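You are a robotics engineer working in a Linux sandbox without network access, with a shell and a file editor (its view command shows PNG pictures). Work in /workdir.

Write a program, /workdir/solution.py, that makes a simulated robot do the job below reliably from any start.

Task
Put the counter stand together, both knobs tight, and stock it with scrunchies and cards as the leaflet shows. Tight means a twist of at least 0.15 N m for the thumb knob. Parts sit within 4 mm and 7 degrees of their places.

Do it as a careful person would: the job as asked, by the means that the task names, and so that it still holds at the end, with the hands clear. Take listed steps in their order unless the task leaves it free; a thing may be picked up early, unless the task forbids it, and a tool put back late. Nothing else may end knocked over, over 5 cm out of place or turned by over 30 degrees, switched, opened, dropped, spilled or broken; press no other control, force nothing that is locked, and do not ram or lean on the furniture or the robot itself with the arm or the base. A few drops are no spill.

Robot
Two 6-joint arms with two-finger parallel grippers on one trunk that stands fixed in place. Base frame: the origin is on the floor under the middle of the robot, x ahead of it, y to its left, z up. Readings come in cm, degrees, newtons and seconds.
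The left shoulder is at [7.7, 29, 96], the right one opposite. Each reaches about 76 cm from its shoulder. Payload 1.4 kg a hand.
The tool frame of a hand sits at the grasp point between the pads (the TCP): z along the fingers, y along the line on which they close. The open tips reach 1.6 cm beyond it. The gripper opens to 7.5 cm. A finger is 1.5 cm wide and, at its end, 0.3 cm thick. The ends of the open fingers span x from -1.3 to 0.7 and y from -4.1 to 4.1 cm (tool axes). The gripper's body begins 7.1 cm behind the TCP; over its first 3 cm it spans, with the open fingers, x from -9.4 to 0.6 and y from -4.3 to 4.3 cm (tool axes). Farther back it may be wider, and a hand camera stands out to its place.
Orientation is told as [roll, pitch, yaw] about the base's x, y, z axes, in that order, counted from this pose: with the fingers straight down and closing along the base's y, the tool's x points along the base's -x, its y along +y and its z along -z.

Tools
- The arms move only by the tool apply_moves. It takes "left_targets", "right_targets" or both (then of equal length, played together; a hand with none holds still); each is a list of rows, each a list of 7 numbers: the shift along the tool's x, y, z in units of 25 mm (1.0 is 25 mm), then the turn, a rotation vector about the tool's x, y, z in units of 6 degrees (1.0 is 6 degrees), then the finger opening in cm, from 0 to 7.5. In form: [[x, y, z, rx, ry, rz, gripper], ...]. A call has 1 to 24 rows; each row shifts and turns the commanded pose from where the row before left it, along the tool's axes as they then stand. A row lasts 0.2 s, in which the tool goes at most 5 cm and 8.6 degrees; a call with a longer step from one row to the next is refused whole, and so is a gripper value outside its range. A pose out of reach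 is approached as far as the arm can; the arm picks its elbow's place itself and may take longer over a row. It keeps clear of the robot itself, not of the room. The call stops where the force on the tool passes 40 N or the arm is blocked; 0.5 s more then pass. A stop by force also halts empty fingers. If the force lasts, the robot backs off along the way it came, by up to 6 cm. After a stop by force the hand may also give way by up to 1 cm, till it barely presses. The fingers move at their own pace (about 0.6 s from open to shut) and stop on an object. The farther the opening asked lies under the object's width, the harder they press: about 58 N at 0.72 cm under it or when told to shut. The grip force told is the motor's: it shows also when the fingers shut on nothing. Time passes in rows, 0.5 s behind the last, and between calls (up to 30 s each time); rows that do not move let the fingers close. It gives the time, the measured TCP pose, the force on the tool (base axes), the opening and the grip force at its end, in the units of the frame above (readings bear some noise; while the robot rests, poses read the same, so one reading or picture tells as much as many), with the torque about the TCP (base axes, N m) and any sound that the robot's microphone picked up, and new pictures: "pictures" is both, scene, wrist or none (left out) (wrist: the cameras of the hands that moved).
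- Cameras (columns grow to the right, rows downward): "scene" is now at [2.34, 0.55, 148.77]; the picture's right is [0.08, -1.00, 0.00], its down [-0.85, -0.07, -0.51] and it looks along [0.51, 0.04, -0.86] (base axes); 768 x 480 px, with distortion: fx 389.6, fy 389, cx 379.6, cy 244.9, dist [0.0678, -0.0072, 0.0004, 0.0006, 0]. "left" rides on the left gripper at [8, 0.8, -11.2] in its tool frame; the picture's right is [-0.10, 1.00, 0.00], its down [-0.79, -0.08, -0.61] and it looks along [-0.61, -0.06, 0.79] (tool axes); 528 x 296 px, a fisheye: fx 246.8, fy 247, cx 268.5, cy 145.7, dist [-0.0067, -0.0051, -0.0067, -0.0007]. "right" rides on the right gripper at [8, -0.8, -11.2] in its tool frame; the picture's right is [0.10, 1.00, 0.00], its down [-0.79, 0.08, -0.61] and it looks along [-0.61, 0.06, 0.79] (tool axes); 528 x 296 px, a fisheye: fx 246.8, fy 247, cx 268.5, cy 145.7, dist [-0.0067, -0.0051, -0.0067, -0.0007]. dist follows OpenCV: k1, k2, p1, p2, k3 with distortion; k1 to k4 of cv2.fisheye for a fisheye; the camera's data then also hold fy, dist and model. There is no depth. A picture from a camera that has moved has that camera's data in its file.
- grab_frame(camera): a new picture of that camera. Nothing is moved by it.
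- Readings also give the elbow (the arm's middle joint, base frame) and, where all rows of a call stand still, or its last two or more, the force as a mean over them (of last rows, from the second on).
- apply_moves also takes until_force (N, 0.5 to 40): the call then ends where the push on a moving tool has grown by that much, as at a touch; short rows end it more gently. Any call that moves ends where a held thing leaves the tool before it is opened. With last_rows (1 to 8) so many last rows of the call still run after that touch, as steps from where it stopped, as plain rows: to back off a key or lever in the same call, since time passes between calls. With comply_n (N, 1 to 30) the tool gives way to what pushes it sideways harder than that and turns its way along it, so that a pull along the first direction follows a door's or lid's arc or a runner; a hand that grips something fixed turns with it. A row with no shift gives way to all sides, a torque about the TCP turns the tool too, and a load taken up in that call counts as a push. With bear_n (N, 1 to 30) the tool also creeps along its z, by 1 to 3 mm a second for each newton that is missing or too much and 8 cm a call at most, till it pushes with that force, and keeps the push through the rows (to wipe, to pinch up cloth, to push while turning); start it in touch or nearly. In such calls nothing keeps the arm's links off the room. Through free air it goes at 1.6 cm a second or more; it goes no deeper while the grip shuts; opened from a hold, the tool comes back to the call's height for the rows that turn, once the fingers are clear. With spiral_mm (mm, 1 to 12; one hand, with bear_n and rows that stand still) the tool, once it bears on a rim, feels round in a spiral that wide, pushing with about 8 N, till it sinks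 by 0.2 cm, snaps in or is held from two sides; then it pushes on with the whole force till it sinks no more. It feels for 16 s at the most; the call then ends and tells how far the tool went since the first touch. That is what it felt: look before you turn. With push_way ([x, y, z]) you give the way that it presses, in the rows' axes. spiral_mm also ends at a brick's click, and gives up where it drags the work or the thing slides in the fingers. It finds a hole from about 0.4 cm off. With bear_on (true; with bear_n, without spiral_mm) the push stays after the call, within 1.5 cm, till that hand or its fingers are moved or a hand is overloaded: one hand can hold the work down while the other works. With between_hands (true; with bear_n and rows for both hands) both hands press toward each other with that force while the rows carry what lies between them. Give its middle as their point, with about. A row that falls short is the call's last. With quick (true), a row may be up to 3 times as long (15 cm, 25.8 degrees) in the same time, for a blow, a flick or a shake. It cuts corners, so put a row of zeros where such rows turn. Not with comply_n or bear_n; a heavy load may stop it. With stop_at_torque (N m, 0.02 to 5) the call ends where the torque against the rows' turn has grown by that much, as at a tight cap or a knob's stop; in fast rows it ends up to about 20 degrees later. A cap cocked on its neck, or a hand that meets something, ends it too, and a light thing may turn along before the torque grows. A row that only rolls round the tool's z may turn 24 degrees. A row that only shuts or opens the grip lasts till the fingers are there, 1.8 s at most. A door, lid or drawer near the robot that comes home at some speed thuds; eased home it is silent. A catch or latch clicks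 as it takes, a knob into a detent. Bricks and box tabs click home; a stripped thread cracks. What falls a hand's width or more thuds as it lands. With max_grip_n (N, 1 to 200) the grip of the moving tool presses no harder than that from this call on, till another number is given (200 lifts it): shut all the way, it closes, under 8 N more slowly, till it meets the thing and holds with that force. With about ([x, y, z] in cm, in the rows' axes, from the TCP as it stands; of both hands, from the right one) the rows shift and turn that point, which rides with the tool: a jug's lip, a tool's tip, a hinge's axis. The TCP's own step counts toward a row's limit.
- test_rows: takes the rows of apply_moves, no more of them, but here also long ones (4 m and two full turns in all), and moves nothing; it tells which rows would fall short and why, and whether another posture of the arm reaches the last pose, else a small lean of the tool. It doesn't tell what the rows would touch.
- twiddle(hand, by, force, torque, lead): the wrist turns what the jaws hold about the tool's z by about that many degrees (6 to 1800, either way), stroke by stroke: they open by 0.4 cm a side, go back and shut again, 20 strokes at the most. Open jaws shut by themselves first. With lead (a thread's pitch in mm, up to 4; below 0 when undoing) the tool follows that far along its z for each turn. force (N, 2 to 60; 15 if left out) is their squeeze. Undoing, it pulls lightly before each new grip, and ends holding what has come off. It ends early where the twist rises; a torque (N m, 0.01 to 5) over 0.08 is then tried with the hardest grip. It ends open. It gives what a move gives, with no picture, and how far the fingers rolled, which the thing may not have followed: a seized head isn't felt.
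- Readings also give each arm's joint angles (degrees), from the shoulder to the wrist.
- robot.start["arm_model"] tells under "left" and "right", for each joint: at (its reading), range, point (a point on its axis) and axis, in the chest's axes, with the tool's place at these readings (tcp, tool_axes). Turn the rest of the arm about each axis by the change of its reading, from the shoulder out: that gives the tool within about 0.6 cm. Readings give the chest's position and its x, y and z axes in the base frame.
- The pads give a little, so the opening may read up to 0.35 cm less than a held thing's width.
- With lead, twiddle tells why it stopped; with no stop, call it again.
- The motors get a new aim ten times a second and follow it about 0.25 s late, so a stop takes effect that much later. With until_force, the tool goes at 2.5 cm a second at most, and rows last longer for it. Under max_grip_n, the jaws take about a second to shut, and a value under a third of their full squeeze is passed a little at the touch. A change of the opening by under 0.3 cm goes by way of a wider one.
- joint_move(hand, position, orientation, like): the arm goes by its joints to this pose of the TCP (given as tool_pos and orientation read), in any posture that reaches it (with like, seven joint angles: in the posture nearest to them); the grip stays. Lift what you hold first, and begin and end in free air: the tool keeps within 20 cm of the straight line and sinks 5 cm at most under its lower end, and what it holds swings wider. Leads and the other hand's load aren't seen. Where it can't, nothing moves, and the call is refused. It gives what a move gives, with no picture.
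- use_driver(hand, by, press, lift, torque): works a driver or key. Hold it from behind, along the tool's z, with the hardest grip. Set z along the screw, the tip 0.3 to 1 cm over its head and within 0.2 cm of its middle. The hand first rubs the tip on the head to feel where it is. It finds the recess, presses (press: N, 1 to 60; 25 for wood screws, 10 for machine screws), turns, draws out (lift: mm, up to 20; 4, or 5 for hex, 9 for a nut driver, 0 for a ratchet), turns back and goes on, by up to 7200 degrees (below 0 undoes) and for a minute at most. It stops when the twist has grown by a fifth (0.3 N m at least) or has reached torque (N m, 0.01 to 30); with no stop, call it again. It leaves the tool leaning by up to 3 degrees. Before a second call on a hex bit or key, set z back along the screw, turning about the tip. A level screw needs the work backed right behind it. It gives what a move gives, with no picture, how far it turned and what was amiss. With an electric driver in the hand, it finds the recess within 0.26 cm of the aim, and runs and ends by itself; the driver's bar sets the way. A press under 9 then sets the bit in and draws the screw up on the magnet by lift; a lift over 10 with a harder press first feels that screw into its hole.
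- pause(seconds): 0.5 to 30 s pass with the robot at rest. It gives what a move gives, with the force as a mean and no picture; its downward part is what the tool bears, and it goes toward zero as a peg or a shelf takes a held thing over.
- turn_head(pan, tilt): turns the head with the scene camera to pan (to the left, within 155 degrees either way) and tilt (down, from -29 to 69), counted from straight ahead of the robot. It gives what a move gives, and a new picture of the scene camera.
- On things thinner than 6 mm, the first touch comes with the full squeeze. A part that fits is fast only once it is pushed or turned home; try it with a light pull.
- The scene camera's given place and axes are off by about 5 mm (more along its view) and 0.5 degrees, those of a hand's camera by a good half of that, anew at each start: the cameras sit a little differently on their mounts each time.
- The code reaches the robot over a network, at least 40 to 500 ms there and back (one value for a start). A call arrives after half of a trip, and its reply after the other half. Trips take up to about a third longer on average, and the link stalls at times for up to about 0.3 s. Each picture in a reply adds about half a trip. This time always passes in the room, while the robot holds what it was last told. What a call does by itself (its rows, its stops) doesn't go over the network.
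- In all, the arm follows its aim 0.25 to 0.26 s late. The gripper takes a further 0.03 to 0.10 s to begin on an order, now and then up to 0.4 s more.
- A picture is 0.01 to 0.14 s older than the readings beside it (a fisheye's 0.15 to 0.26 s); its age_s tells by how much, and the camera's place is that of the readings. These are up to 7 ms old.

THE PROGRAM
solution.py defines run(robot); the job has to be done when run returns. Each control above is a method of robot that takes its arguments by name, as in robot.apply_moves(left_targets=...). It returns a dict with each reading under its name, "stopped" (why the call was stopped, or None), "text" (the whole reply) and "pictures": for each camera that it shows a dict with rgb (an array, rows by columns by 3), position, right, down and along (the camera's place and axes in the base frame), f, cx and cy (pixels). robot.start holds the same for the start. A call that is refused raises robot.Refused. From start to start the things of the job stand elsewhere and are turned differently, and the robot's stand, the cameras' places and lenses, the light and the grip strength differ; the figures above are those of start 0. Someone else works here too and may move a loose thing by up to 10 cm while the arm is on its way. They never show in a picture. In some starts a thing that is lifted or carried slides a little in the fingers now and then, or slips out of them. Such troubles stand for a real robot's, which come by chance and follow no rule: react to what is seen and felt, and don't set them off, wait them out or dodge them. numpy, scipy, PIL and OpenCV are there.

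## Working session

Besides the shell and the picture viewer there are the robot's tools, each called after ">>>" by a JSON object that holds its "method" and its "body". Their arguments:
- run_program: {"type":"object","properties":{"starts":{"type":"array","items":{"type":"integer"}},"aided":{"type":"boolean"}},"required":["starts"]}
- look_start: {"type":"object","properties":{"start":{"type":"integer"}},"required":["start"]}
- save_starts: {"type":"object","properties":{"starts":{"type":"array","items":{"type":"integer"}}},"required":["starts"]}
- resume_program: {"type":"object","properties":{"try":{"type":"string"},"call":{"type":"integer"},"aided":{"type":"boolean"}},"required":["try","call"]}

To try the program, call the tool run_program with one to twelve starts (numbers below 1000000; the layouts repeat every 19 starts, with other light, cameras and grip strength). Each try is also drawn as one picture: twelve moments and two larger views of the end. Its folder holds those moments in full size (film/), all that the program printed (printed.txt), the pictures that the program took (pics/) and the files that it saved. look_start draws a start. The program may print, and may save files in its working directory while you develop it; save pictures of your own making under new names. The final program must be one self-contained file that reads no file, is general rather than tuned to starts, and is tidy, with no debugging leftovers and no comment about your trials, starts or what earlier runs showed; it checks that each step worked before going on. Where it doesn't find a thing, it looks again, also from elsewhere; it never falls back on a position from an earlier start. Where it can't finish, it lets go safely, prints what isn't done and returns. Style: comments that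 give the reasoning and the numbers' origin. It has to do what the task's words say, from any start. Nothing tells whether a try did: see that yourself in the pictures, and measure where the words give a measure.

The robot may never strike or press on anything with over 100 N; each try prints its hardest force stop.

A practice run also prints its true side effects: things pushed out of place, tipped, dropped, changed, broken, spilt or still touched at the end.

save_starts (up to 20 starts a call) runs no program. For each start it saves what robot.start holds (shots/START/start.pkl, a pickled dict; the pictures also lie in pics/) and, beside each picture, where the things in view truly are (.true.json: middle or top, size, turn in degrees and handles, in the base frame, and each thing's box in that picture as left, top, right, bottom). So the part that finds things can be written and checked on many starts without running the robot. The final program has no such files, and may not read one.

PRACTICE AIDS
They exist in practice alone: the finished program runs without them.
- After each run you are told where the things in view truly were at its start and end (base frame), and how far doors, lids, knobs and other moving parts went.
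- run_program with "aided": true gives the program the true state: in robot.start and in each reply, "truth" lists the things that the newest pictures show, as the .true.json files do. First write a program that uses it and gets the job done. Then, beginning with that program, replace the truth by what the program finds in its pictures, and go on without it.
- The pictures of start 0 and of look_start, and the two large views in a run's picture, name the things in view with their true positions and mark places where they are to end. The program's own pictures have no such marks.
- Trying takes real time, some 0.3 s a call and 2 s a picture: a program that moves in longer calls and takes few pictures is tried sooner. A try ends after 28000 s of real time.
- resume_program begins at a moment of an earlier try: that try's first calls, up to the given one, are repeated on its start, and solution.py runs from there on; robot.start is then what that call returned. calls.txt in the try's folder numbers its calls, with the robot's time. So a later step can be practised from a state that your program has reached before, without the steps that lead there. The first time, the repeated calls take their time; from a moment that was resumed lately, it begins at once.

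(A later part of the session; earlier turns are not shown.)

```bash
cd /workdir/dev; cat p30_parts.py p40_world.py
```

```text
# ---------------------------------------------------------------- the kit
# Sizes are measured on pictures of the parts. A part's origin is the middle of its
# underside as it stands in the finished stand, x to the back, y to the left, z up.

TABLE = 74.0
PLINTH_TOP, SOCKET_DEPTH = 2.6, 1.8
UPRIGHT_LENGTH, STUD_TIP, POST_LENGTH = 14.8, 17.2, 8.8
RAIL_TOP, RIDGE_TOP, SLOT_FLOOR = 1.6, 2.7, 1.7
HOOK_TIP, HOOK_HEIGHT = -6.6, 0.8
CARD_HEIGHT, CARD_HOLE = 8.5, 6.45
SQUARE_SOCKET, ROUND_SOCKET = (2.8, 11.5), (-1.8, 17.6)  # those on the left; the right ones mirror them

# From the leaflet: which hook takes which card, and the scrunchies on the left (1) and
# the right (-1) post from the bottom up.
HOOKS = {"red": 7.8, "orange": 2.6, "green": -2.6, "blue": -7.8}
STACKS = {1: ("purple", "pink", "white"), -1: ("teal", "yellow", "white")}

# The rack that the cards come in; they lean back 3 degrees in their slots.
CARD_SLOTS = [shift(x, y, 0.6) @ turn(EY, 3) for x in (-7.75, -1.15) for y in (-4.2, 4.2)]
HEADER_SLOT = shift(7.55, 0, 0.6) @ turn(EY, 3)


def rectangle(xs, ys, z=0.0):
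    return [(xs[0], ys[0], z), (xs[1], ys[0], z), (xs[1], ys[1], z), (xs[0], ys[1], z)]


def plinth_shape(colour):
    shape = box(colour, (-5.5, 5.5), (-21, 21), (0, PLINTH_TOP))
    for side in (-1, 1):
        shape += mark("dark", ring(1.15, PLINTH_TOP, 4) + (SQUARE_SOCKET[0], side * SQUARE_SOCKET[1], 0))
        shape += mark("dark", ring(0.81, PLINTH_TOP) + (ROUND_SOCKET[0], side * ROUND_SOCKET[1], 0))
    return shape


def upright_shape(colour):
    return (box(colour, (-0.77, 0.77), (-0.77, 0.77), (0, UPRIGHT_LENGTH))
            + turned("any", (0.28, UPRIGHT_LENGTH), (0.28, STUD_TIP)))


def rail_shape(colour):
    shape = box(colour, (-1.19, 1.19), (-13.08, 13.08), (0, RAIL_TOP))
    shape += box(colour, (-0.6, 0.6), (-7.3, 7.3), (1, RIDGE_TOP))
    for side in (-1, 1):
        shape += mark("dark", ring(0.35, RAIL_TOP, 12) + (0, side * SQUARE_SOCKET[1], 0))
    for label, y in HOOKS.items():
        shape += mark(label, rectangle((-1.25, -0.78), (y - 1.39, y + 1.39), RAIL_TOP))
        shape += box(None, (HOOK_TIP, -1.2), (y - 0.2, y + 0.2), (HOOK_HEIGHT - 0.2, HOOK_HEIGHT + 0.2))
    return shape


def card_shape(colour):
    print_on = shift(x=-0.1) @ turn(EY, -90)  # x of this frame runs up the card's front
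    face = mark("any", ring(0.5) + (CARD_HOLE, 0, 0)) + mark("any", rectangle((0.3, 5.5), (-1.95, 1.95)))
    return box(colour, (-0.1, 0.1), (-2.2, 2.2), (0, CARD_HEIGHT)) + face.placed(print_on)


def rest(tip_over=0, lift=0.0):
    """A way to lie on the table: tipped over backwards by so many degrees."""
    return shift(z=lift) @ turn(EY, tip_over)


# For each kind: its shape from its colour, and its ways to lie.
KINDS = {
    "plinth": (plinth_shape, [rest()]),
    "rack": (lambda colour: box(colour, (-10.38, 10.38), (-7.95, 7.95), (0, 1.8)), [rest()]),
    "rail": (rail_shape, [rest()]),
    "upright": (upright_shape, [rest(90, 0.8)]),
    "post": (lambda colour: turned(colour, (0.79, 0), (0.79, 8.25), (0.5, 8.7)), [rest(), rest(90, 0.8)]),
    "scrunchie": (lambda colour: turned(colour, (2.2, 0), (2.7, 0.45), (2.7, 0.95), (2.2, 1.4)), [rest()]),
    "knob": (lambda colour: turned(colour, (1.21, 0.1), (1.21, 1.8)), [rest(), rest(90, 1.2)]),
    "header": (lambda colour: box(colour, (-0.1, 0.1), (-7, 7), (0, 6)), [rest(90, 0.1)]),
    "card": (card_shape, [rest(90, 0.2)]),
}


# ---------------------------------------------------------------- what is where
# One Kalman filter holds the poses of all things together with the errors of the arms
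# and cameras. Every outline that is fitted in any picture improves them all, so the
# arms calibrate themselves, and two cameras on one part give its pose in depth too.

class Filter:
    def __init__(self):
        self.nodes = []
        self.doubt = np.zeros((240, 240))

    def enrol(self, node, doubt):
        """Gives a node six places in the state, and returns them."""
        slot = slice(6 * len(self.nodes), 6 * len(self.nodes) + 6)
        self.nodes.append((node, slot))
        self.doubt[slot, slot] = doubt
        return slot

    def observe(self, view, node, shape, cover, rough=0.0):
        """Fits the node's shape in the view and, if it is there, learns from that."""
        view.at, guess = view.camera.at, node.at
        rates = node.rates() - twist_map(inv(view.at) @ guess) @ view.camera.rates()
        # Blur and shading shift a whole outline by some tenths of a millimetre.
        size = norm(np.ptp(shape.corners(), axis=0))
        bias = 0.001 * norm(guess[:3, 3] - view.at[:3, 3]) + rough / 3
        doubt = rates @ self.doubt @ rates.T + spread(bias, 1.5 * bias / size / DEG)
        fit = Fit(view, shape, guess, doubt, cover, rough)
        away = twist_to(guess, fit.at)
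        fit.surprise = away @ fit.stiffness @ away
        fit.good = fit.due > 5 and fit.match > 0.5 and fit.surprise < 30
        if fit.good:
            gain = self.doubt @ rates.T @ fit.stiffness
            self.doubt -= gain @ (doubt - fit.doubt) @ gain.T
            self.doubt = (self.doubt + self.doubt.T) / 2
            for each, slot in self.nodes:
                each.nudge(gain[slot] @ away)
            view.at = view.camera.at
        return fit


class Node:
    """A frame of uncertain pose `local` on a parent frame, or in the room."""

    def __init__(self, belief, parent, local, doubt):
        self.belief, self.parent, self.local = belief, parent, local
        self.slot = belief.enrol(self, doubt)

    @property
    def at(self):
        return self.parent.at @ self.local if self.parent else self.local

    def rates(self):
        """The frame's twist for a unit change of each number of the state."""
        out = twist_map(self.local) @ self.parent.rates() if self.parent else np.zeros((6, len(self.belief.doubt)))
        out[:, self.slot] += np.eye(6)
        return out

    def nudge(self, twist):
        self.local = moved(self.local, twist)

    def loosen(self, doubt, keep=1.0):
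        self.belief.doubt[self.slot] *= keep
        self.belief.doubt[:, self.slot] *= keep
        self.belief.doubt[self.slot, self.slot] += doubt

    def attach(self, parent, local, doubt):
        self.parent, self.local = parent, local
        self.loosen(doubt, keep=0.0)


class Numbers:
    """Six plain unknowns of the filter."""

    def __init__(self, belief, values, deviations):
        self.values = np.array(values, float)
        self.slot = belief.enrol(self, np.diag(np.square(deviations)))

    def nudge(self, change):
        self.values += change


def level_spread(at, cm, degrees, up=0.02, tilt=0.1):
    """Covariance for a pose that may slide and turn on a level surface."""
    axes = twist_map(pose(axes=at[:3, :3]))
    return axes @ spread((cm, cm, up), (tilt, tilt, degrees)) @ axes.T


class Thing(Node):
    """A part. Its state is "lost", "loose" (on the table or in the rack), "held" or "home"."""

    def __init__(self, belief, kind, colour):
        super().__init__(belief, None, np.eye(4), spread(0, 0))
        self.kind, self.colour, self.state = kind, colour, "lost"
        self.shape, self.rests = KINDS[kind][0](colour), KINDS[kind][1]
        self.middle = self.shape.solids[0][1].min(0) + np.ptp(self.shape.solids[0][1], axis=0) / 2
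        self.rough = 0.2 if kind == "scrunchie" else 0.0
        self.round = kind in ("post", "scrunchie", "knob")
        skin = np.r_[self.shape.corners(), self.shape.pieces[:, 0]]
        self.skin = skin[np.unique(np.rint(skin / 1.5), axis=0, return_index=True)[1]]

    def __str__(self):
        return f"{self.colour} {self.kind}"

    @property
    def centre(self):
        return put(self.at, self.middle)

    def sliding(self, at, cm, degrees, up=0.02, tilt=0.1):
        """level_spread about the thing's middle; a round thing's spin does not matter."""
        back = twist_map(shift(*-self.middle))
        doubt = back @ level_spread(at, cm, degrees, up, tilt) @ back.T
        if self.round:
            doubt[5] = doubt[:, 5] = 0
        return doubt + spread(0, 0)


class Plan:
    """A view laid flat on the table, CELL cm to a cell, to search for things from scratch."""

    CELL = 0.4
    GRID = np.dstack(np.meshgrid(np.arange(12, 92, CELL), np.arange(-76, 86, CELL)))

    def __init__(self, view, cover):
        self.view, self.cover = view, cover
        self.unknown = view.hidden.copy()
        coarse = np.dstack(np.meshgrid(*(np.arange(0.5, n, 2) for n in view.hidden.shape[::-1])))
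        eye = view.at[:3, 3]
        ground = view.on_level(coarse, TABLE + 0.3)
        covered = np.zeros(coarse.shape[:2], np.uint8)
        rays = unit(ground - eye)
        for planes, corners in cover.solids:
            towards = unit(corners.mean(0) - eye)
            near = rays @ towards >= (unit(corners - eye) @ towards).min()
            covered[near] |= Shape(solids=[(planes, corners)]).entry(eye, ground[near]) < 1
        self.unknown |= cv2.dilate(cv2.resize(covered, self.unknown.shape[::-1]), disc(1))
        self.levels = {}

    def flat(self, image, height):
        if height not in self.levels:
            self.levels[height] = self.view.project(np.insert(self.GRID, 2, TABLE + height, 2))
        return sample(np.where(self.unknown, np.float32(0.35), image), self.levels[height])

    def candidates(self, thing, lying, count):
        """Poses at which the thing's footprint is of its colour and the rim round it is not."""
        corners = put(lying, thing.shape.solids[0][1])
        middle, top = put(lying, thing.middle) * (1, 1, 0), corners[:, 2].max()
        # What shows the colour at all heights of the thing is its footprint, free of parallax.
        image = self.view.colour(thing.colour)
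        if thing.kind in ("rack", "card"):
            image = (image + 1 - self.view.colour("table")) / 2
        heights = (0.4, 0.6) if thing.rough else (0.1, 0.5, 0.85)
        print_ = np.min([self.flat(image, round(top * part, 1)) for part in heights], 0)
        radius = int(norm((corners - middle)[:, :2]).max() / self.CELL) + 5
        yaws = [0] if thing.round and lying[2, 2] > 0.5 else range(-90, 90, 5)
        scores = []
        for yaw in yaws:
            outline = put(turn(EZ, yaw), corners - middle)[:, :2] / self.CELL + radius
            inner = np.zeros((2 * radius + 1,) * 2, np.float32)
            cv2.fillConvexPoly(inner, cv2.convexHull(np.rint(outline * 16).astype(np.int32)), 1, shift=4)
            rim = cv2.dilate(inner, disc(3)) - cv2.dilate(inner, disc(1))
            if thing.rough:  # a ring: its hole counts as rim
                cv2.circle(inner, (radius, radius), 3, 0, -1)
                cv2.circle(rim, (radius, radius), 2, 4, -1)
            inner = cv2.GaussianBlur(inner, (3, 3), 0) ** 4
            scores.append(cv2.filter2D(print_, -1, inner / inner.sum() - rim / rim.sum()))
        best = np.max(scores, 0)
        for _ in range(count):
            cell = np.unravel_index(best.argmax(), best.shape)
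            if best[cell] < 0.33:
                return
            yaw = yaws[np.argmax([score[cell] for score in scores])]
            for flip in (0,) if len(yaws) == 1 or thing.kind == "rack" else (0, 180):
                yield best[cell], shift(*self.GRID[cell], TABLE) @ turn(EZ, yaw + flip) @ shift(*-middle) @ lying
            best[norm(self.GRID - self.GRID[cell]) < 3] = 0

    def find(self, thing):
        """The best fit of the thing anywhere on the table, or None."""
        found = []
        for lying in thing.rests:
            for score, guess in self.candidates(thing, lying, 3):
                fit = Fit(self.view, thing.shape, guess, thing.sliding(guess, 0.5, 2), self.cover, thing.rough)
                if fit.match > 0.5 and fit.due > 5:
                    found.append((score + fit.match + 0.3 * end_evidence(self.view, thing, fit.at), fit))
        return max(found, key=lambda pair: pair[0])[1] if found else None


def end_evidence(view, thing, at):
    """How much the marks that tell a thing's ends apart speak for this pose, from 0 to 1."""
    def look(image, points):
        return sample(image, view.project(put(at, points))[None])[0]

    if thing.kind == "upright":  # the stud is darker than what lies beside it
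        light = look(view.light, [(0, y, z) for y in (0, -0.9, 0.9) for z in (15.9, 16.3, 16.7)])
        return np.clip((light[3:].mean() - light[:3].mean()) / 0.3, 0, 1)
    if thing.kind == "rail":
        return np.mean([look(view.colour(label), [(-1.1, y + dy, RAIL_TOP) for dy in (-0.6, 0, 0.6)]).max()
                        for label, y in HOOKS.items()])
    if thing.kind == "plinth":
        return look(view.colour("dark"), [(x, side * y, PLINTH_TOP) for x, y in (SQUARE_SOCKET, ROUND_SOCKET)
                                          for side in (-1, 1)]).mean()
    return 0.0


def largest_patch(mask):
    _, labels, stats, _ = cv2.connectedComponentsWithStats(mask.astype(np.uint8))
    return labels == 1 + stats[1:, 4].argmax() if len(stats) > 1 else labels > 0


def find_table(view):
    """The table top's lowest and highest x and y."""
    green = cv2.morphologyEx((view.colour("table") > 0.7).astype(np.uint8), cv2.MORPH_OPEN, disc(2))
    points = view.on_level(np.argwhere(largest_patch(green))[::3, ::-1], TABLE)[:, :2]
    return np.percentile(points, [0.3, 99.7], axis=0)


def find_leaflet(view, table):
    """A solid round the leaflet: the widest pale patch on the table, leaning back from its foot."""
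    plan = Plan(view, Shape())
    pale = (view.light > view.table_light - 0.1) & (norm(view.chroma - np.float32((0.21, 0.06))) < 0.11)
    pale = cv2.morphologyEx((plan.flat(pale.astype(np.float32), 0) > 0.5).astype(np.uint8), cv2.MORPH_CLOSE, disc(2))
    pale[((plan.GRID < table[0] + 2) | (plan.GRID > table[1] - 2)).any(2)] = 0
    points = plan.GRID[largest_patch(pale)]
    foot = cv2.convexHull(points[points[:, 0] < points[:, 0].min() + 12].astype(np.float32))[:, 0]
    foot = cv2.approxPolyDP(foot, 0.5, True)[:, 0]
    # It is 28 cm high and leans back by more than 12 cm.
    return solid(None, [(x + back, y, TABLE + up) for x, y in foot for back, up in ((0, 0), (12, 28), (20, 0))])
```

```bash
cd /workdir/dev; cat p50_arm.py
```

```text
# ---------------------------------------------------------------- the arms
# The chain of robot.start["arm_model"], brought to a posture with the upper arm upright
# and the rest level: each joint's place on the link before it, and its axis.
LINKS = (((0, 0, 0), 2), ((2, 0, 0), 1), ((0, 0, 26.4), 1), ((24.5, 0, 6), 1), ((7.4, 0, 0), 2), ((0, 0, 0), 0))
FLANGE = shift(16.63, 0, -4.4) @ turn(EY, 90)
LIMITS = np.array([[-120, -60, -88, -88, -88, -118], [120, 118, 76, 88, 88, 118]]) * DEG
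MASSES = ((1, 1.3, (0, 0, 13)), (2, 1.0, (12, 0, 5)), (3, 0.45, (6, 0, 4)), (5, 1.1, (6, 0, -0.3)))  # link, kg, where
FRICTION = np.array([0.25, 0.72, 0.52, 0.42, 0.42, 0.37]) * DEG  # how far each joint trails its command
DROOP = np.array([0, -0.15, -0.15, 0, 0, 0]) * DEG  # makes up for the weight that the motors leave uncarried
STIFFNESS = np.array([80, 80, 80, 10, 10, 10])  # N m per radian
WIDE = 7.5

# One finger with its pad in the plane y = 0, fitted to its outline in the hand cameras.
WAIST = [(0.4, 0, -0.37), (0.4, 0.66, -0.37), (-2.07, 0, -0.37), (-2.07, 0.4, -0.37)]
FINGER = [WAIST + [(0.4, 0, 1.55), (0.4, 0.3, 1.55), (-0.7, 0, 1.55), (-0.7, 0.1, 1.55)],
          WAIST + [(0.4, 0.3, -4.07), (0.4, 2.35, -4.07), (-4.55, 0.1, -4.07), (-4.55, 1.5, -4.07)]]
KNUCKLE = [(x, y, z) for x, z in ((0.6, -3.8), (-4.6, -3.8), (0.6, -7.2), (-9.4, -7.2), (-9.4, -5.8)) for y in (0, 2.9)]
FINGERS = {side: sum((solid("black", np.multiply(part, (1, side, 1))) for part in FINGER),
                     solid(None, np.multiply(KNUCKLE, (1, side, 1)))) for side in (-1, 1)}
PALM = (box(None, (-9.4, 0.8), (-4.6, 4.6), (-10, -5.9)) + box(None, (-7.6, -1.2), (-3.2, 3.2), (-20, -10))
        + box(None, (-1, 9.8), (-2, 2), (-13.3, -10.2)))
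LIMBS = {1: box(None, (-4.5, 4.5), (-5, 5), (-11, 31)), 2: box(None, (-4, 28), (-4.5, 4.5), (0, 10)),
         3: box(None, (-3.5, 11), (-4.5, 4.5), (-3.5, 9))}
DECK = box(None, (-8, 17.2), (-44, 44), (79.5, 84.6)) + box(None, (-6, 6), (-7, 7), (84, 155))

# The same as balls (x, y, z, radius), to keep the moving arm clear of things.
FINGER_BALLS = np.array([(-0.15, 0.15, 1.15, 0.42), (-0.15, 0.3, 0.2, 0.55), (-1.1, 0.25, 0.1, 0.5),
                         (-0.4, 0.65, -1.4, 0.8), (-2.1, 0.55, -1.5, 0.7), (-0.7, 1.2, -3.4, 1.2),
                         (-3.1, 1.0, -3.5, 1.1)] + [(x, 1.4, -6, 1.4) for x in (-0.7, -3.2, -5.7, -8.1)])
PALM_BALLS = np.array([(x, y, -8.3, 1.5) for x in (-0.7, -4.4, -8.1) for y in (-3, 0, 3)]
                      + [(-4.4, 0, -11.5, 3.2), (-4.4, 0, -16.6, 3.6), (8.3, -0.6, -11.7, 1.6),
                         (8.3, 0.6, -11.7, 1.6), (5, 0, -11.9, 1.3), (2, 0, -12, 1.3)])
LIMB_BALLS = {2: np.array([(0, 0, 0, 5.5), (8, 0, 6, 4), (16, 0, 6, 4), (24.5, 0, 6, 4.5)]),
              3: np.array([(7.4, 0, 5.5, 3.8), (3.5, 0, 3, 3.5)])}


class Trouble(Exception):
    """A step did not go as planned; whoever catches this looks again and starts it over."""


def tool_axes(yaw, tilt=0.0, roll=0.0):
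    """Fingers down, then swung `tilt` away from the camera's side, which faces heading `yaw`."""
    return turn(EZ, yaw) @ turn(EY, 180 - tilt) @ turn(EZ, roll)


def between(start, end, count):
    """Poses along a straight line, without the first."""
    twist = twist_to(start, end)
    return np.array([moved(start, twist * (i + 1) / count) for i in range(count)])


class Linkage:
    """An arm's kinematics and their errors: each joint has an offset and sags under its load."""

    def __init__(self, belief, sign):
        self.belief, self.base = belief, shift(6, 30 * sign, 96)
        self.offsets = Numbers(belief, np.zeros(6), np.array([0.6, 0.9, 0.9, 2, 1.6, 1.6]) * DEG)
        self.sag = Numbers(belief, np.array([0, 0, 0, 0.5, 0.2, 0]) * DEG,
                           np.array([0.01, 0.06, 0.1, 0.5, 0.4, 0.01]) * DEG)
        self.read = np.zeros(6)

    def frames(self, joints):
        """Poses of the six links and the tool, for one posture or an array of them."""
        out, at = [], self.base
        for (offset, axis), value in zip(LINKS, np.moveaxis(joints, -1, 0)):
            step = np.tile(pose(offset), np.shape(value) + (1, 1))
            a, b = (axis + 1) % 3, (axis + 2) % 3
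            step[..., a, a] = step[..., b, b] = np.cos(value)
            step[..., b, a], step[..., a, b] = np.sin(value), -np.sin(value)
            at = at @ step
            out.append(at)
        return out + [at @ FLANGE]

    def solve(self, tools):
        """Joint angles for tool poses, elbow up; NaN where out of reach."""
        wrist = inv(self.base) @ tools @ inv(FLANGE)
        x, y, z = np.moveaxis(wrist[..., :3, 3], -1, 0)
        swing = np.arctan2(y, x)
        cos, sin = np.cos(swing)[..., None], np.sin(swing)[..., None]
        outward, sideways = cos * wrist[..., 0, :] + sin * wrist[..., 1, :], cos * wrist[..., 1, :] - sin * wrist[..., 0, :]
        pitch = np.arctan2(-wrist[..., 2, 0], outward[..., 0])
        out, up = np.hypot(x, y) - 2 - 7.4 * np.cos(pitch), z + 7.4 * np.sin(pitch)
        upper, fore, span = 26.4, np.hypot(24.5, 6), np.hypot(out, up)
        span = np.where((span > 8) & (span < upper + fore - 0.35), span, np.nan)
        shoulder = np.arctan2(out, up) - np.arccos((upper ** 2 + span ** 2 - fore ** 2) / (2 * upper * span))
        slope = np.arctan2(upper * np.cos(shoulder) - up, out - upper * np.sin(shoulder)) + np.arctan2(6, 24.5)
        return np.stack([swing, shoulder, slope - shoulder, pitch - slope, np.arcsin(np.clip(sideways[..., 0], -1, 1)),
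                         np.arctan2(-sideways[..., 2], sideways[..., 1])], -1)

    def loads(self, joints):
        """Gravity's torque on each joint, N m."""
        frames = self.frames(joints)
        out = np.zeros(np.shape(joints))
        for link, mass, where in MASSES:
            place = frames[link] @ np.r_[where, 1]
            for j in range(1, link + 1):
                lever, axis = place - frames[j][..., 3], frames[j][..., LINKS[j][1]]
                out[..., j] += 0.098 * mass * (lever[..., 0] * axis[..., 1] - lever[..., 1] * axis[..., 0])
        return out

    def error(self, joints):
        return self.offsets.values + self.sag.values * self.loads(joints)

    @property
    def at(self):
        return self.frames(self.read + self.error(self.read))[-1]

    def motion(self, joints):
        """The tool's twist for a unit turn of each joint."""
        frames = self.frames(joints)
        return np.transpose([twist_map(inv(frame) @ frames[-1])[:, 3 + axis] for frame, (_, axis) in zip(frames, LINKS)])

    def rates(self):
        motion = self.motion(self.read + self.error(self.read))
        out = np.zeros((6, len(self.belief.doubt)))
        out[:, self.offsets.slot], out[:, self.sag.slot] = motion, motion * self.loads(self.read)
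        return out


class Arm:
    """Moves one hand. Poses are where the fingers truly are; joints are as the motors read them."""

    def __init__(self, rig, side):
        self.rig, self.side, self.sign = rig, side, 1 if side == "left" else -1
        self.linkage = Linkage(rig.belief, self.sign)
        self.mount = Node(rig.belief, self.linkage, np.eye(4), spread(0.4, 0.4))
        self.tool = Node(rig.belief, self.mount, np.eye(4), self.PLAY)
        self.load = None
        self.note(rig.robot.start)
        self.aim, self.opening = self.reading, WIDE
        self.goal, self.lead, self.trim = self.linkage.read, np.zeros(6), np.zeros(6)
        self.aim_known = False
        self.bracket = inv(self.reading) @ View(rig.robot.start["pictures"][side]).at
        self.camera = Node(rig.belief, self.tool, self.bracket, spread(0.28, 0.28))

    PLAY = spread(0.07, 0.18)  # what the calibration leaves unexplained from posture to posture

    def note(self, reply):
        """Takes in the readings of a reply."""
        if self.side + "_tool_pos" in reply:
            self.width = reply[self.side + "_gripper_width"]
            self.force = np.array(reply[self.side + "_contact_force"])
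            self.torque = np.array(reply[self.side + "_ft_torque"])
            axes = Rotation.from_euler("xyz", reply[self.side + "_orientation"], degrees=True).as_matrix()
            joints = np.delete(reply[self.side + "_joint angles"], 2) - np.array([0, 0, 90, 0, 90, 0])
            self.read(pose(reply[self.side + "_tool_pos"], axes) @ tool_axes(0),
                      joints * [-self.sign, 1, 1, 1, self.sign, -self.sign] * DEG, 1.0)

    def read(self, reading, joints, trust):
        """Joint angles and the tool's pose are both told rounded; together they are finer."""
        scale = np.repeat([0.1, 1.0], 3)
        rates = scale[:, None] * self.linkage.motion(joints)
        miss = scale * twist_to(self.linkage.frames(joints)[-1], reading)
        joints = joints + np.linalg.solve(rates.T @ rates + trust * np.eye(6), rates.T @ miss)
        keep = np.exp(-abs(joints - self.linkage.read).sum() / (30 * DEG))
        self.reading, self.linkage.read = reading, joints
        self.tool.local = moved(np.eye(4), keep * twist_to(np.eye(4), self.tool.local))
        self.tool.loosen((1 - keep ** 2) * self.PLAY, keep)

    @property
    def at(self):
        return self.tool.at

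    def joints_for(self, tools):
        joints = self.linkage.solve(tools @ inv(self.mount.local @ self.tool.local))
        return joints - self.linkage.error(joints)

    def leeway(self, joints):
        """Degrees to the nearest joint limit; negative if out of reach."""
        return np.nan_to_num(np.minimum(joints - LIMITS[0], LIMITS[1] - joints).min(-1) / DEG, nan=-99)

    def fingers(self):
        return sum((FINGERS[side].placed(shift(y=side * self.width / 2)) for side in (-1, 1)), PALM)

    def body(self):
        frames = self.linkage.frames(self.linkage.read)
        return sum((limb.bulk(frames[link]) for link, limb in LIMBS.items()), self.fingers().bulk(self.at))

    def clearance(self, joints, obstacles, opening, load=None):
        """The least gap of hand, forearm and the points of a load, for each of some postures."""
        frames = self.linkage.frames(joints + self.linkage.error(joints))
        hand = [PALM_BALLS] + [(FINGER_BALLS + (0, opening / 2, 0, 0)) * (1, side, 1, 1) for side in (-1, 1)]
        if load is not None:
            hand.append(np.c_[load, np.zeros(len(load))])
        groups = [(frames[-1] @ self.mount.local, np.concatenate(hand))]
        groups += [(frames[link], balls) for link, balls in LIMB_BALLS.items()]
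        points = np.concatenate([balls[:, :3] @ at[:, :3, :3].transpose(0, 2, 1) + at[:, None, :3, 3]
                                 for at, balls in groups], 1).reshape(-1, 3)
        gaps = np.minimum(obstacles.near(points, 8).gap(points), points[:, 2] - TABLE)
        gaps = np.minimum(gaps, np.maximum(norm(points[:, :2] - self.linkage.base[:2, 3]) - 8, points[:, 2] - 102))
        return (gaps.reshape(len(joints), -1) - np.concatenate([balls[:, 3] for _, balls in groups])).min(1)

    def send(self, aims, **options):
        """Plays commanded poses as rows. Returns the last reply."""
        rows = []
        for aim in aims:
            twist = twist_to(self.aim, aim)
            count = int(max(norm(twist[:3]) / 4.8, norm(twist[3:]) / (8.3 * DEG))) + 1
            for step in between(self.aim, aim, count):
                twist, self.aim = twist_to(self.aim, step), step
                rows.append([*(twist[:3] / 2.5).round(5).tolist(), *(twist[3:] / (6 * DEG)).round(5).tolist(),
                             float(self.opening)])
        for first in range(0, len(rows), 24):
            reply = self.rig.call("apply_moves", **{self.side + "_targets": rows[first:first + 24]}, **options)
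            cut_short = reply["stopped"] or "out of reach" in reply["text"]
            if cut_short or "bear_n" in options or "comply_n" in options:
                # The robot has moved its command itself; the reading is the best guess of it.
                self.aim, self.aim_known = self.reading, False
                self.goal, self.lead = self.linkage.read, np.zeros(6)
            if cut_short:
                break
        return reply

    def play(self, commands, **options):
        """Plays commanded joint angles."""
        return self.send(self.linkage.frames(np.clip(commands, *LIMITS))[-1], **options)

    def follow(self, postures, **options):
        """Goes through postures, leading each joint by the friction that holds it back."""
        commands = []
        for joints in postures:
            self.lead = np.clip(self.lead + 4 * (joints - self.goal), -FRICTION, FRICTION)
            self.goal = joints
            commands.append(joints + self.lead + self.trim)
        return self.play(commands + commands[-1:], **options)  # a still row lets the arm catch up

    def reach(self, tools):
        joints = self.joints_for(tools)
        if self.leeway(joints).min() < -1:
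            raise Trouble(f"the {self.side} arm does not reach")
        return joints

    def line(self, target, step=1.0, **options):
        """Moves the tool straight to a pose, `step` cm a row."""
        twist = twist_to(self.at, target)
        count = int(max(norm(twist[:3]), norm(twist[3:]) / (4 * DEG)) / step) + 1
        return self.follow(self.reach(between(self.at, target, count)), **options)

    def home_in(self, target, back=EZ, within=0.1, about=np.zeros(3), tries=3):
        """Brings a point of the tool exactly to its place, coming from the side `back`.

        The joints stick and then jump by some millimetres, so nudging does not converge.
        The same short run-up, repeated with the last miss taken off, does.
        """
        goal = self.reach(target)
        run_up = self.reach(pose(back) @ target) - goal
        way = np.where(run_up < 0, 1, -1)
        run_up = -way * (2 * FRICTION + np.maximum(abs(run_up), 0.35 * DEG))
        for _ in range(tries):
            self.goal, self.lead = goal, way * FRICTION
            self.play([goal + self.lead + self.trim + part * run_up for part in (1, 1, 0.55, 0.28, 0.1, 0, 0)])
            miss = put(target, about) - put(self.at, about)
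            if norm(np.cross(miss, unit(back))) < within and norm(miss) < within + 0.15:
                return
            self.trim = np.clip(self.trim + 0.75 * (goal - self.linkage.read), -FRICTION, FRICTION)

    def press(self, tools, forces, about=np.zeros(3)):
        """Goes through poses, a row each, pushing at a point of the tool with forces in N.

        The joints are springs, so a push is a command beyond the pose. Each joint is wound
        up by its own share; a plain step downward would swing the soft wrist aside.
        """
        postures = self.reach(np.array(tools))
        commands = []
        for joints, tool, force in zip(postures, tools, np.broadcast_to(forces, (len(tools), 3))):
            torques = force @ (twist_map(pose(about, tool[:3, :3].T)) @ self.linkage.motion(joints))[:3] / 100
            commands.append(joints + DROOP + torques / STIFFNESS)
        self.goal, self.lead = postures[-1], np.zeros(6)
        return self.play(commands)

    def grip(self, opening, **options):
        self.opening = opening
        return self.send([self.aim], **options)

    def take_aim(self):
        """Rows are steps from a command that is never told; a joint move sets it outright."""
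        if not self.aim_known:
            angles = Rotation.from_matrix((self.reading @ inv(tool_axes(0)))[:3, :3]).as_euler("xyz", degrees=True)
            aim, goal = self.reading, self.linkage.read
            try:
                reply = self.rig.call("joint_move", hand=self.side, position=aim[:3, 3].tolist(), orientation=angles.tolist())
            except self.rig.robot.Refused:
                return
            self.aim, self.goal, self.lead, self.aim_known = aim, goal, np.zeros(6), not reply["stopped"]

    def carried(self):
        return put(self.load.local, self.load.skin) if self.load else None

    def route(self, goal, obstacles):
        """Corner postures of a free way: straight if possible, else arched, else by chance."""
        start, load, opening = self.linkage.read, self.carried(), max(self.width, self.opening)
        ends = np.minimum(self.clearance(np.array([start, goal]), obstacles, opening, load) - 0.15, 1.8)
        tools = self.linkage.frames(np.array([start, goal]))[-1]

        def free(a, b):
            joints = np.linspace(a, b, int(abs(b - a) @ (50, 50, 40, 25, 20, 12) / 2) + 2)
            # 1.8 cm of room, or near either end as much as there is
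            need = np.min([ends[i] + abs(joints - end).sum(1) * 4 for i, end in enumerate((start, goal))], 0)
            return (self.clearance(joints, obstacles, opening, load) >= np.minimum(need, 1.8)).all()

        if free(start, goal):
            return [goal]
        random = np.random.default_rng(1)
        trees = [[start]], [[goal]]
        for attempt in range(400):
            end = attempt % 2
            if attempt < 80:
                jog = random.normal(size=3) * (attempt // 8) * (0.6, 0.6, 0) + (0, 0, 3 + attempt % 8 * 2.5)
                corner, way = self.linkage.solve(pose(jog) @ tools[end]), trees[end][0]
            else:
                way = trees[end][random.integers(len(trees[end]))]
                corner = way[-1] + random.normal(size=6) * 20 * DEG
            corner = np.clip(corner, LIMITS[0] + 3 * DEG, LIMITS[1] - 3 * DEG)
            if np.isnan(corner).any() or not free(way[-1], corner):
                continue
            trees[end].append(way + [corner])
            for other in sorted(trees[1 - end], key=lambda other: len(other) + abs(other[-1] - corner).sum())[:3]:
                if free(corner, other[-1]):
                    corners = way + [corner] + other[::-1]
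                    return (corners[::-1] if end else corners)[1:]
        raise Trouble(f"no free way for the {self.side} arm")

    def travel(self, target):
        """Goes to a pose round whatever is in the way."""
        goal, other = self.reach(target), self.rig.other(self)
        if self.clearance(goal[None], other.body(), WIDE, self.carried())[0] < 3:
            self.rig.park(other)
        self.take_aim()
        self.trim = 0.4 * self.trim + 0.6 * DROOP
        postures = [self.linkage.read]
        for corner in self.route(goal, self.rig.obstacles(self)):
            fine = np.linspace(postures[-1], corner, 13)
            tools = self.linkage.frames(fine)[-1]
            steps = np.array([twist_to(a, b) for a, b in zip(tools, tools[1:])])
            rows = int(12 * max(norm(steps[:, :3]).max() / 4, norm(steps[:, 3:]).max() / (7.6 * DEG))) + 1
            postures += list(np.linspace(postures[-1], corner, rows + 1)[1:])
        # A half-length last row keeps the arm from overshooting.
        reply = self.follow(postures[1:-1] + [0.25 * postures[-2] + 0.75 * goal, goal])
        if reply["stopped"] or norm(self.at[:3, 3] - target[:3, 3]) > 2.5:
            raise Trouble(f"the {self.side} arm stopped on its way: {reply['stopped']}")
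```

```bash
cd /workdir/dev; cat p60_rig.py p70_hands.py
```

```text
# ---------------------------------------------------------------- looking round

class Rig:
    """The robot, the things, and what is known of them."""

    def __init__(self, robot):
        self.robot, self.belief, self.arms = robot, Filter(), []
        self.left, self.right = self.arms = [Arm(self, side) for side in ("left", "right")]
        self.head = Node(self.belief, None, np.eye(4), spread(0, 0))
        kit = [("plinth", "wood"), ("rack", "wood"), ("header", "pink")] + [("card", colour) for colour in HOOKS]
        kit += [("rail", "white")] + [("upright", "white")] * 2
        kit += [("scrunchie", colour) for stack in STACKS.values() for colour in stack]
        kit += [("knob", "pink")] * 2 + [("post", "wood")] * 2
        self.things = [Thing(self.belief, *entry) for entry in kit]
        self.plinth, self.rack = self.things[:2]
        self.table, self.room = None, DECK

    def call(self, name, **arguments):
        reply = getattr(self.robot, name)(**arguments)
        for arm in self.arms:
            arm.note(reply)
        return reply

    def picture(self, camera):
        return View(self.call("grab_frame", camera=camera)["pictures"][camera])

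    def all(self, kind, state=None):
        return [thing for thing in self.things if thing.kind == kind and state in (None, thing.state)]

    def other(self, arm):
        return self.right if arm is self.left else self.left

    def solids(self, but=()):
        """Everything in the room except the arms."""
        return sum((thing.shape.bulk(thing.at) for thing in self.things if thing.state != "lost" and thing not in but),
                   self.room)

    def obstacles(self, arm, but=()):
        return self.solids([arm.load, *but]) + self.other(arm).body()

    def cover(self, thing):
        return self.solids([thing]) + self.left.body() + self.right.body()

    def view(self, arm=None):
        """A new picture from a hand's camera, or from the head's."""
        view = self.picture(arm.side if arm else "scene")
        if arm:  # the camera's told place is a newer reading of the tool
            arm.read(view.at @ inv(arm.bracket), arm.linkage.read, 0.01)
        view.camera = arm.camera if arm else self.head
        view.at = view.camera.at
        return view

    def observe(self, view, thing):
        return self.belief.observe(view, thing, thing.shape, self.cover(thing), thing.rough)

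    def register(self, view, but=()):
        """Pins the camera down on the large things in the picture."""
        for thing in self.things:
            if thing.kind in ("plinth", "rack", "rail", "upright") and thing.state in ("loose", "home") and thing not in but:
                self.observe(view, thing)

    def turn_head(self, pan, tilt):
        view = View(self.call("turn_head", pan=pan, tilt=tilt)["pictures"]["scene"])
        self.head.attach(None, view.at, spread((0.5, 0.5, 0.7), 0.5))
        view.camera = self.head
        return view

    def park(self, arm):
        """Out to the side, where the arm hides nothing on the table."""
        target = shift(27, 46 * arm.sign, 102) @ tool_axes(-20 * arm.sign, 24)
        if norm(arm.at[:3, 3] - target[:3, 3]) > 3:
            arm.travel(target)

    def locate(self, view, thing):
        """Searches a whole picture for a lost thing."""
        cover = self.cover(thing)
        if thing.kind in ("card", "header") and self.rack.state != "lost":
            for slot in CARD_SLOTS if thing.kind == "card" else [HEADER_SLOT]:
                top = [(0, y, 2 * thing.middle[2] - down) for y in (-1.6, -1, 1, 1.6) for down in (0.5, 1.5, 2.5)]
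                if sample(view.colour(thing.colour), view.project(put(self.rack.at @ slot, top))[None]).mean() > 0.45:
                    thing.attach(self.rack, slot, spread((0.1, 0.1, 0.03), (0.3, 2, 0.5)))
                    thing.state = "loose"
                    self.observe(view, thing)
                    return
        fit = Plan(view, cover).find(thing)
        if fit:
            thing.attach(None, fit.at, thing.sliding(fit.at, 1.0, 2))
            if self.observe(view, thing).good:
                thing.state = "loose"

    def survey(self, view):
        """Checks in a picture from the head that each loose thing is still there; seeks the others."""
        if self.table is None:
            self.table = find_table(view)
            wall = box(None, (-50, 150), self.table[1, 1] + np.array([0, 50]), (0, 200))  # close along the left edge
            self.room = DECK + wall + find_leaflet(view, self.table)
        for thing in self.things:
            if thing.state == "loose":
                fit = self.observe(view, thing)
                if fit.due > 5 and not fit.good:
                    thing.state = "lost"
        for thing in self.things:
            if thing.state == "lost":
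                self.locate(view, thing)

    def calibrate(self, arm):
        """Looks at the fingers and the plinth from postures that differ in every joint."""
        for yaw, tilt, roll, aside, opening in ((0, 15, 0, 8, 7.5), (-20, 40, -45, 6, 4), (-80, 10, 0, 2, 7.5),
                                                (-50, 35, 40, 6, 7.5)):
            for nearer in range(0, 30, 4):
                target = (pose(self.plinth.centre + (-8 - nearer, aside * arm.sign, 0))
                          @ tool_axes(yaw * arm.sign, tilt, roll * arm.sign) @ shift(9, 0, -18))
                joints = arm.joints_for(target[None])
                if arm.leeway(joints)[0] > 5 and arm.clearance(joints, self.obstacles(arm), WIDE)[0] > 3:
                    arm.opening = opening
                    arm.travel(target)
                    view = self.view(arm)
                    self.belief.observe(view, arm.tool, arm.fingers(), Shape())
                    self.register(view)
                    break

    def watch(self, worker, points):
        """Has the other hand look at some points, from near by and across the worker's own view."""
        arm, middle = self.other(worker), np.mean(points, 0)
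        sight = unit((-0.4, 0, 0.92))  # in tool axes: just past the fingertips
        tools = np.array([pose(middle) @ tool_axes(yaw, tilt) @ pose(-arm.camera.local[:3, 3] - away * sight)
                          for yaw in range(-120, 121, 15) for tilt in (0, 15, 30, 42, 54)
                          for away in (20, 24, 29, 35, 43)] + [arm.at])
        joints = arm.joints_for(tools)
        eyes = (tools @ arm.camera.local)[:, :3, 3]
        across = norm(np.cross(unit(eyes - middle), unit(worker.camera.at[:3, 3] - middle)))
        cost = norm(eyes - middle) / (across + 0.3)
        cost[-1] *= 0.75  # staying put is preferred
        obstacles = self.obstacles(arm)
        for i in np.argsort(cost):
            rays = unit(put(inv(tools[i] @ arm.camera.local), points))
            if arm.leeway(joints[i]) < 3 or rays[:, 2].min() < 0.75 or abs(rays[:, 1] + 0.25).max() > 0.22:
                continue
            if (arm.clearance(joints[i:i + 1], obstacles, WIDE)[0] > 2.5
                    and arm.clearance(joints[i:i + 1], worker.body(), WIDE)[0] > 5
                    and obstacles.entry(eyes[i], np.array(points)).min() > 0.93):
                if i < len(tools) - 1:
                    arm.opening = WIDE
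                    arm.travel(tools[i])
                return [arm]
        return []
# ---------------------------------------------------------------- taking and putting

class Grip:
    """A way to hold a thing: the tool's pose in the thing's axes, and how much it is disliked."""

    def __init__(self, at, width, opening, cost, force=200):
        self.at, self.width, self.opening, self.cost, self.force = at, width, opening, cost, force


def pads(point, yaw, tilt, depth, roll=0.0):
    """The tool with the pads' middle line through a point, the tips `depth` cm beyond it."""
    return pose(point) @ tool_axes(yaw, tilt, roll) @ shift(0.15 + 0.25 * min(depth, 1.5), 0, depth - 1.55)


GRIPS = {
    "post": [Grip(pads((0, 0, 7.3), 0, tilt, 1.3), 1.6, 4.0, tilt / 60) for tilt in range(-30, 76, 15)],
    "upright": [Grip(pads((0, 0, height), 0, tilt, 0.5), 1.55, 3.6, abs(tilt - 80) / 20 + abs(height - 10) / 3)
                for tilt in (60, 67, 75, 82, 90, 100, 110) for height in (7, 8.5, 10, 11.5, 13)],
}
SPINS = {"post": 24, "upright": 4, "scrunchie": 24, "knob": 24}


class Hands(Rig):
    def spins(self, thing):
        count = SPINS.get(thing.kind, 1)
        return np.array([turn(EZ, 360 * i / count) for i in range(count)])

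    def costs(self, arm, thing, at, grips, back=3 * EZ):
        """How awkward each grip (rows) is at each of a thing's equal turns (columns); inf if impossible."""
        obstacles = self.solids([thing])
        out = []
        for grip in grips:
            tools = at @ self.spins(thing) @ grip.at
            joints = arm.joints_for(np.array([tools, pose(back) @ tools]))
            leeway, gap = arm.leeway(joints).min(0), np.zeros(len(tools))
            able = leeway > 2
            if able.any():
                gap[able] = arm.clearance(joints[0, able], obstacles, grip.opening)
            awkward = 6 / np.maximum(leeway, 1) + 0.25 / np.maximum(gap, 0.01) + 0.3 * abs(joints[0, :, 4:]).sum(1)
            out.append(np.where(gap > 0.1, awkward, np.inf))
        return np.array(out)

    def plan(self, thing, goal):
        """The best (cost, arm, grip, spin at the pick, spin at the goal) to bring a thing to a goal."""
        options, grips, spins = [], GRIPS[thing.kind], self.spins(thing)
        for arm in self.arms:
            here, there = self.costs(arm, thing, thing.at, grips), self.costs(arm, thing, goal, grips)
            options += [(a.min() + b.min() + grip.cost, arm, grip, spins[a.argmin()], spins[b.argmin()])
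                        for grip, a, b in zip(grips, here, there)]
        return min(options, key=lambda option: option[0])

    def in_hand(self, thing, slide, swing):
        """Covariance for a held thing, which can only slide and swing in the plane of the pads."""
        to_thing = twist_map(thing.local)
        doubt = to_thing @ spread((slide, 0.03, slide), (0.5, swing, 0.5)) @ to_thing.T
        if thing.round:
            doubt[5] = doubt[:, 5] = 0
        return doubt + spread(0, 0)

    def look(self, arms, *things):
        """Pictures from some hands (None is the head); gives the fits of the last thing."""
        fits = []
        for arm in arms:
            view = self.view(arm)
            self.register(view, things)
            fits.append([self.observe(view, thing) for thing in things][-1])
        return fits

    def pick(self, arm, thing, grip, spin):
        arm.opening = grip.opening
        arm.travel(shift(z=4) @ thing.at @ spin @ grip.at)
        for height in (1.8, 0):
            if not self.look([arm], thing)[0].good:
                raise Trouble(f"the {thing} is not where it was")
            if height:
                arm.home_in(shift(z=height) @ thing.at @ spin @ grip.at, within=0.15)
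        arm.line(thing.at @ spin @ grip.at, 0.6)
        # The pads centre and square the thing; what is off in their own plane stays off.
        off = twist_to(thing.at @ spin @ grip.at, arm.at) * (1, 0, 1, 0, 1, 0)
        arm.grip(0, max_grip_n=grip.force)
        if abs(arm.width - grip.width) > 0.5:
            raise Trouble(f"the fingers missed the {thing}")
        thing.local = inv(moved(grip.at, off))
        thing.attach(arm.tool, thing.local, self.in_hand(thing, 0.1, 1.5))
        thing.state, arm.load = "held", thing
        arm.line(shift(z=3) @ arm.at)

    def release(self, arm, opening, base, back=3 * EZ):
        thing, arm.load = arm.load, None
        thing.attach(base, inv(base.at) @ thing.at, spread(0.15, 2))
        thing.state = "home"
        arm.grip(opening)
        arm.line(pose(back) @ arm.at)


Job = Hands
```

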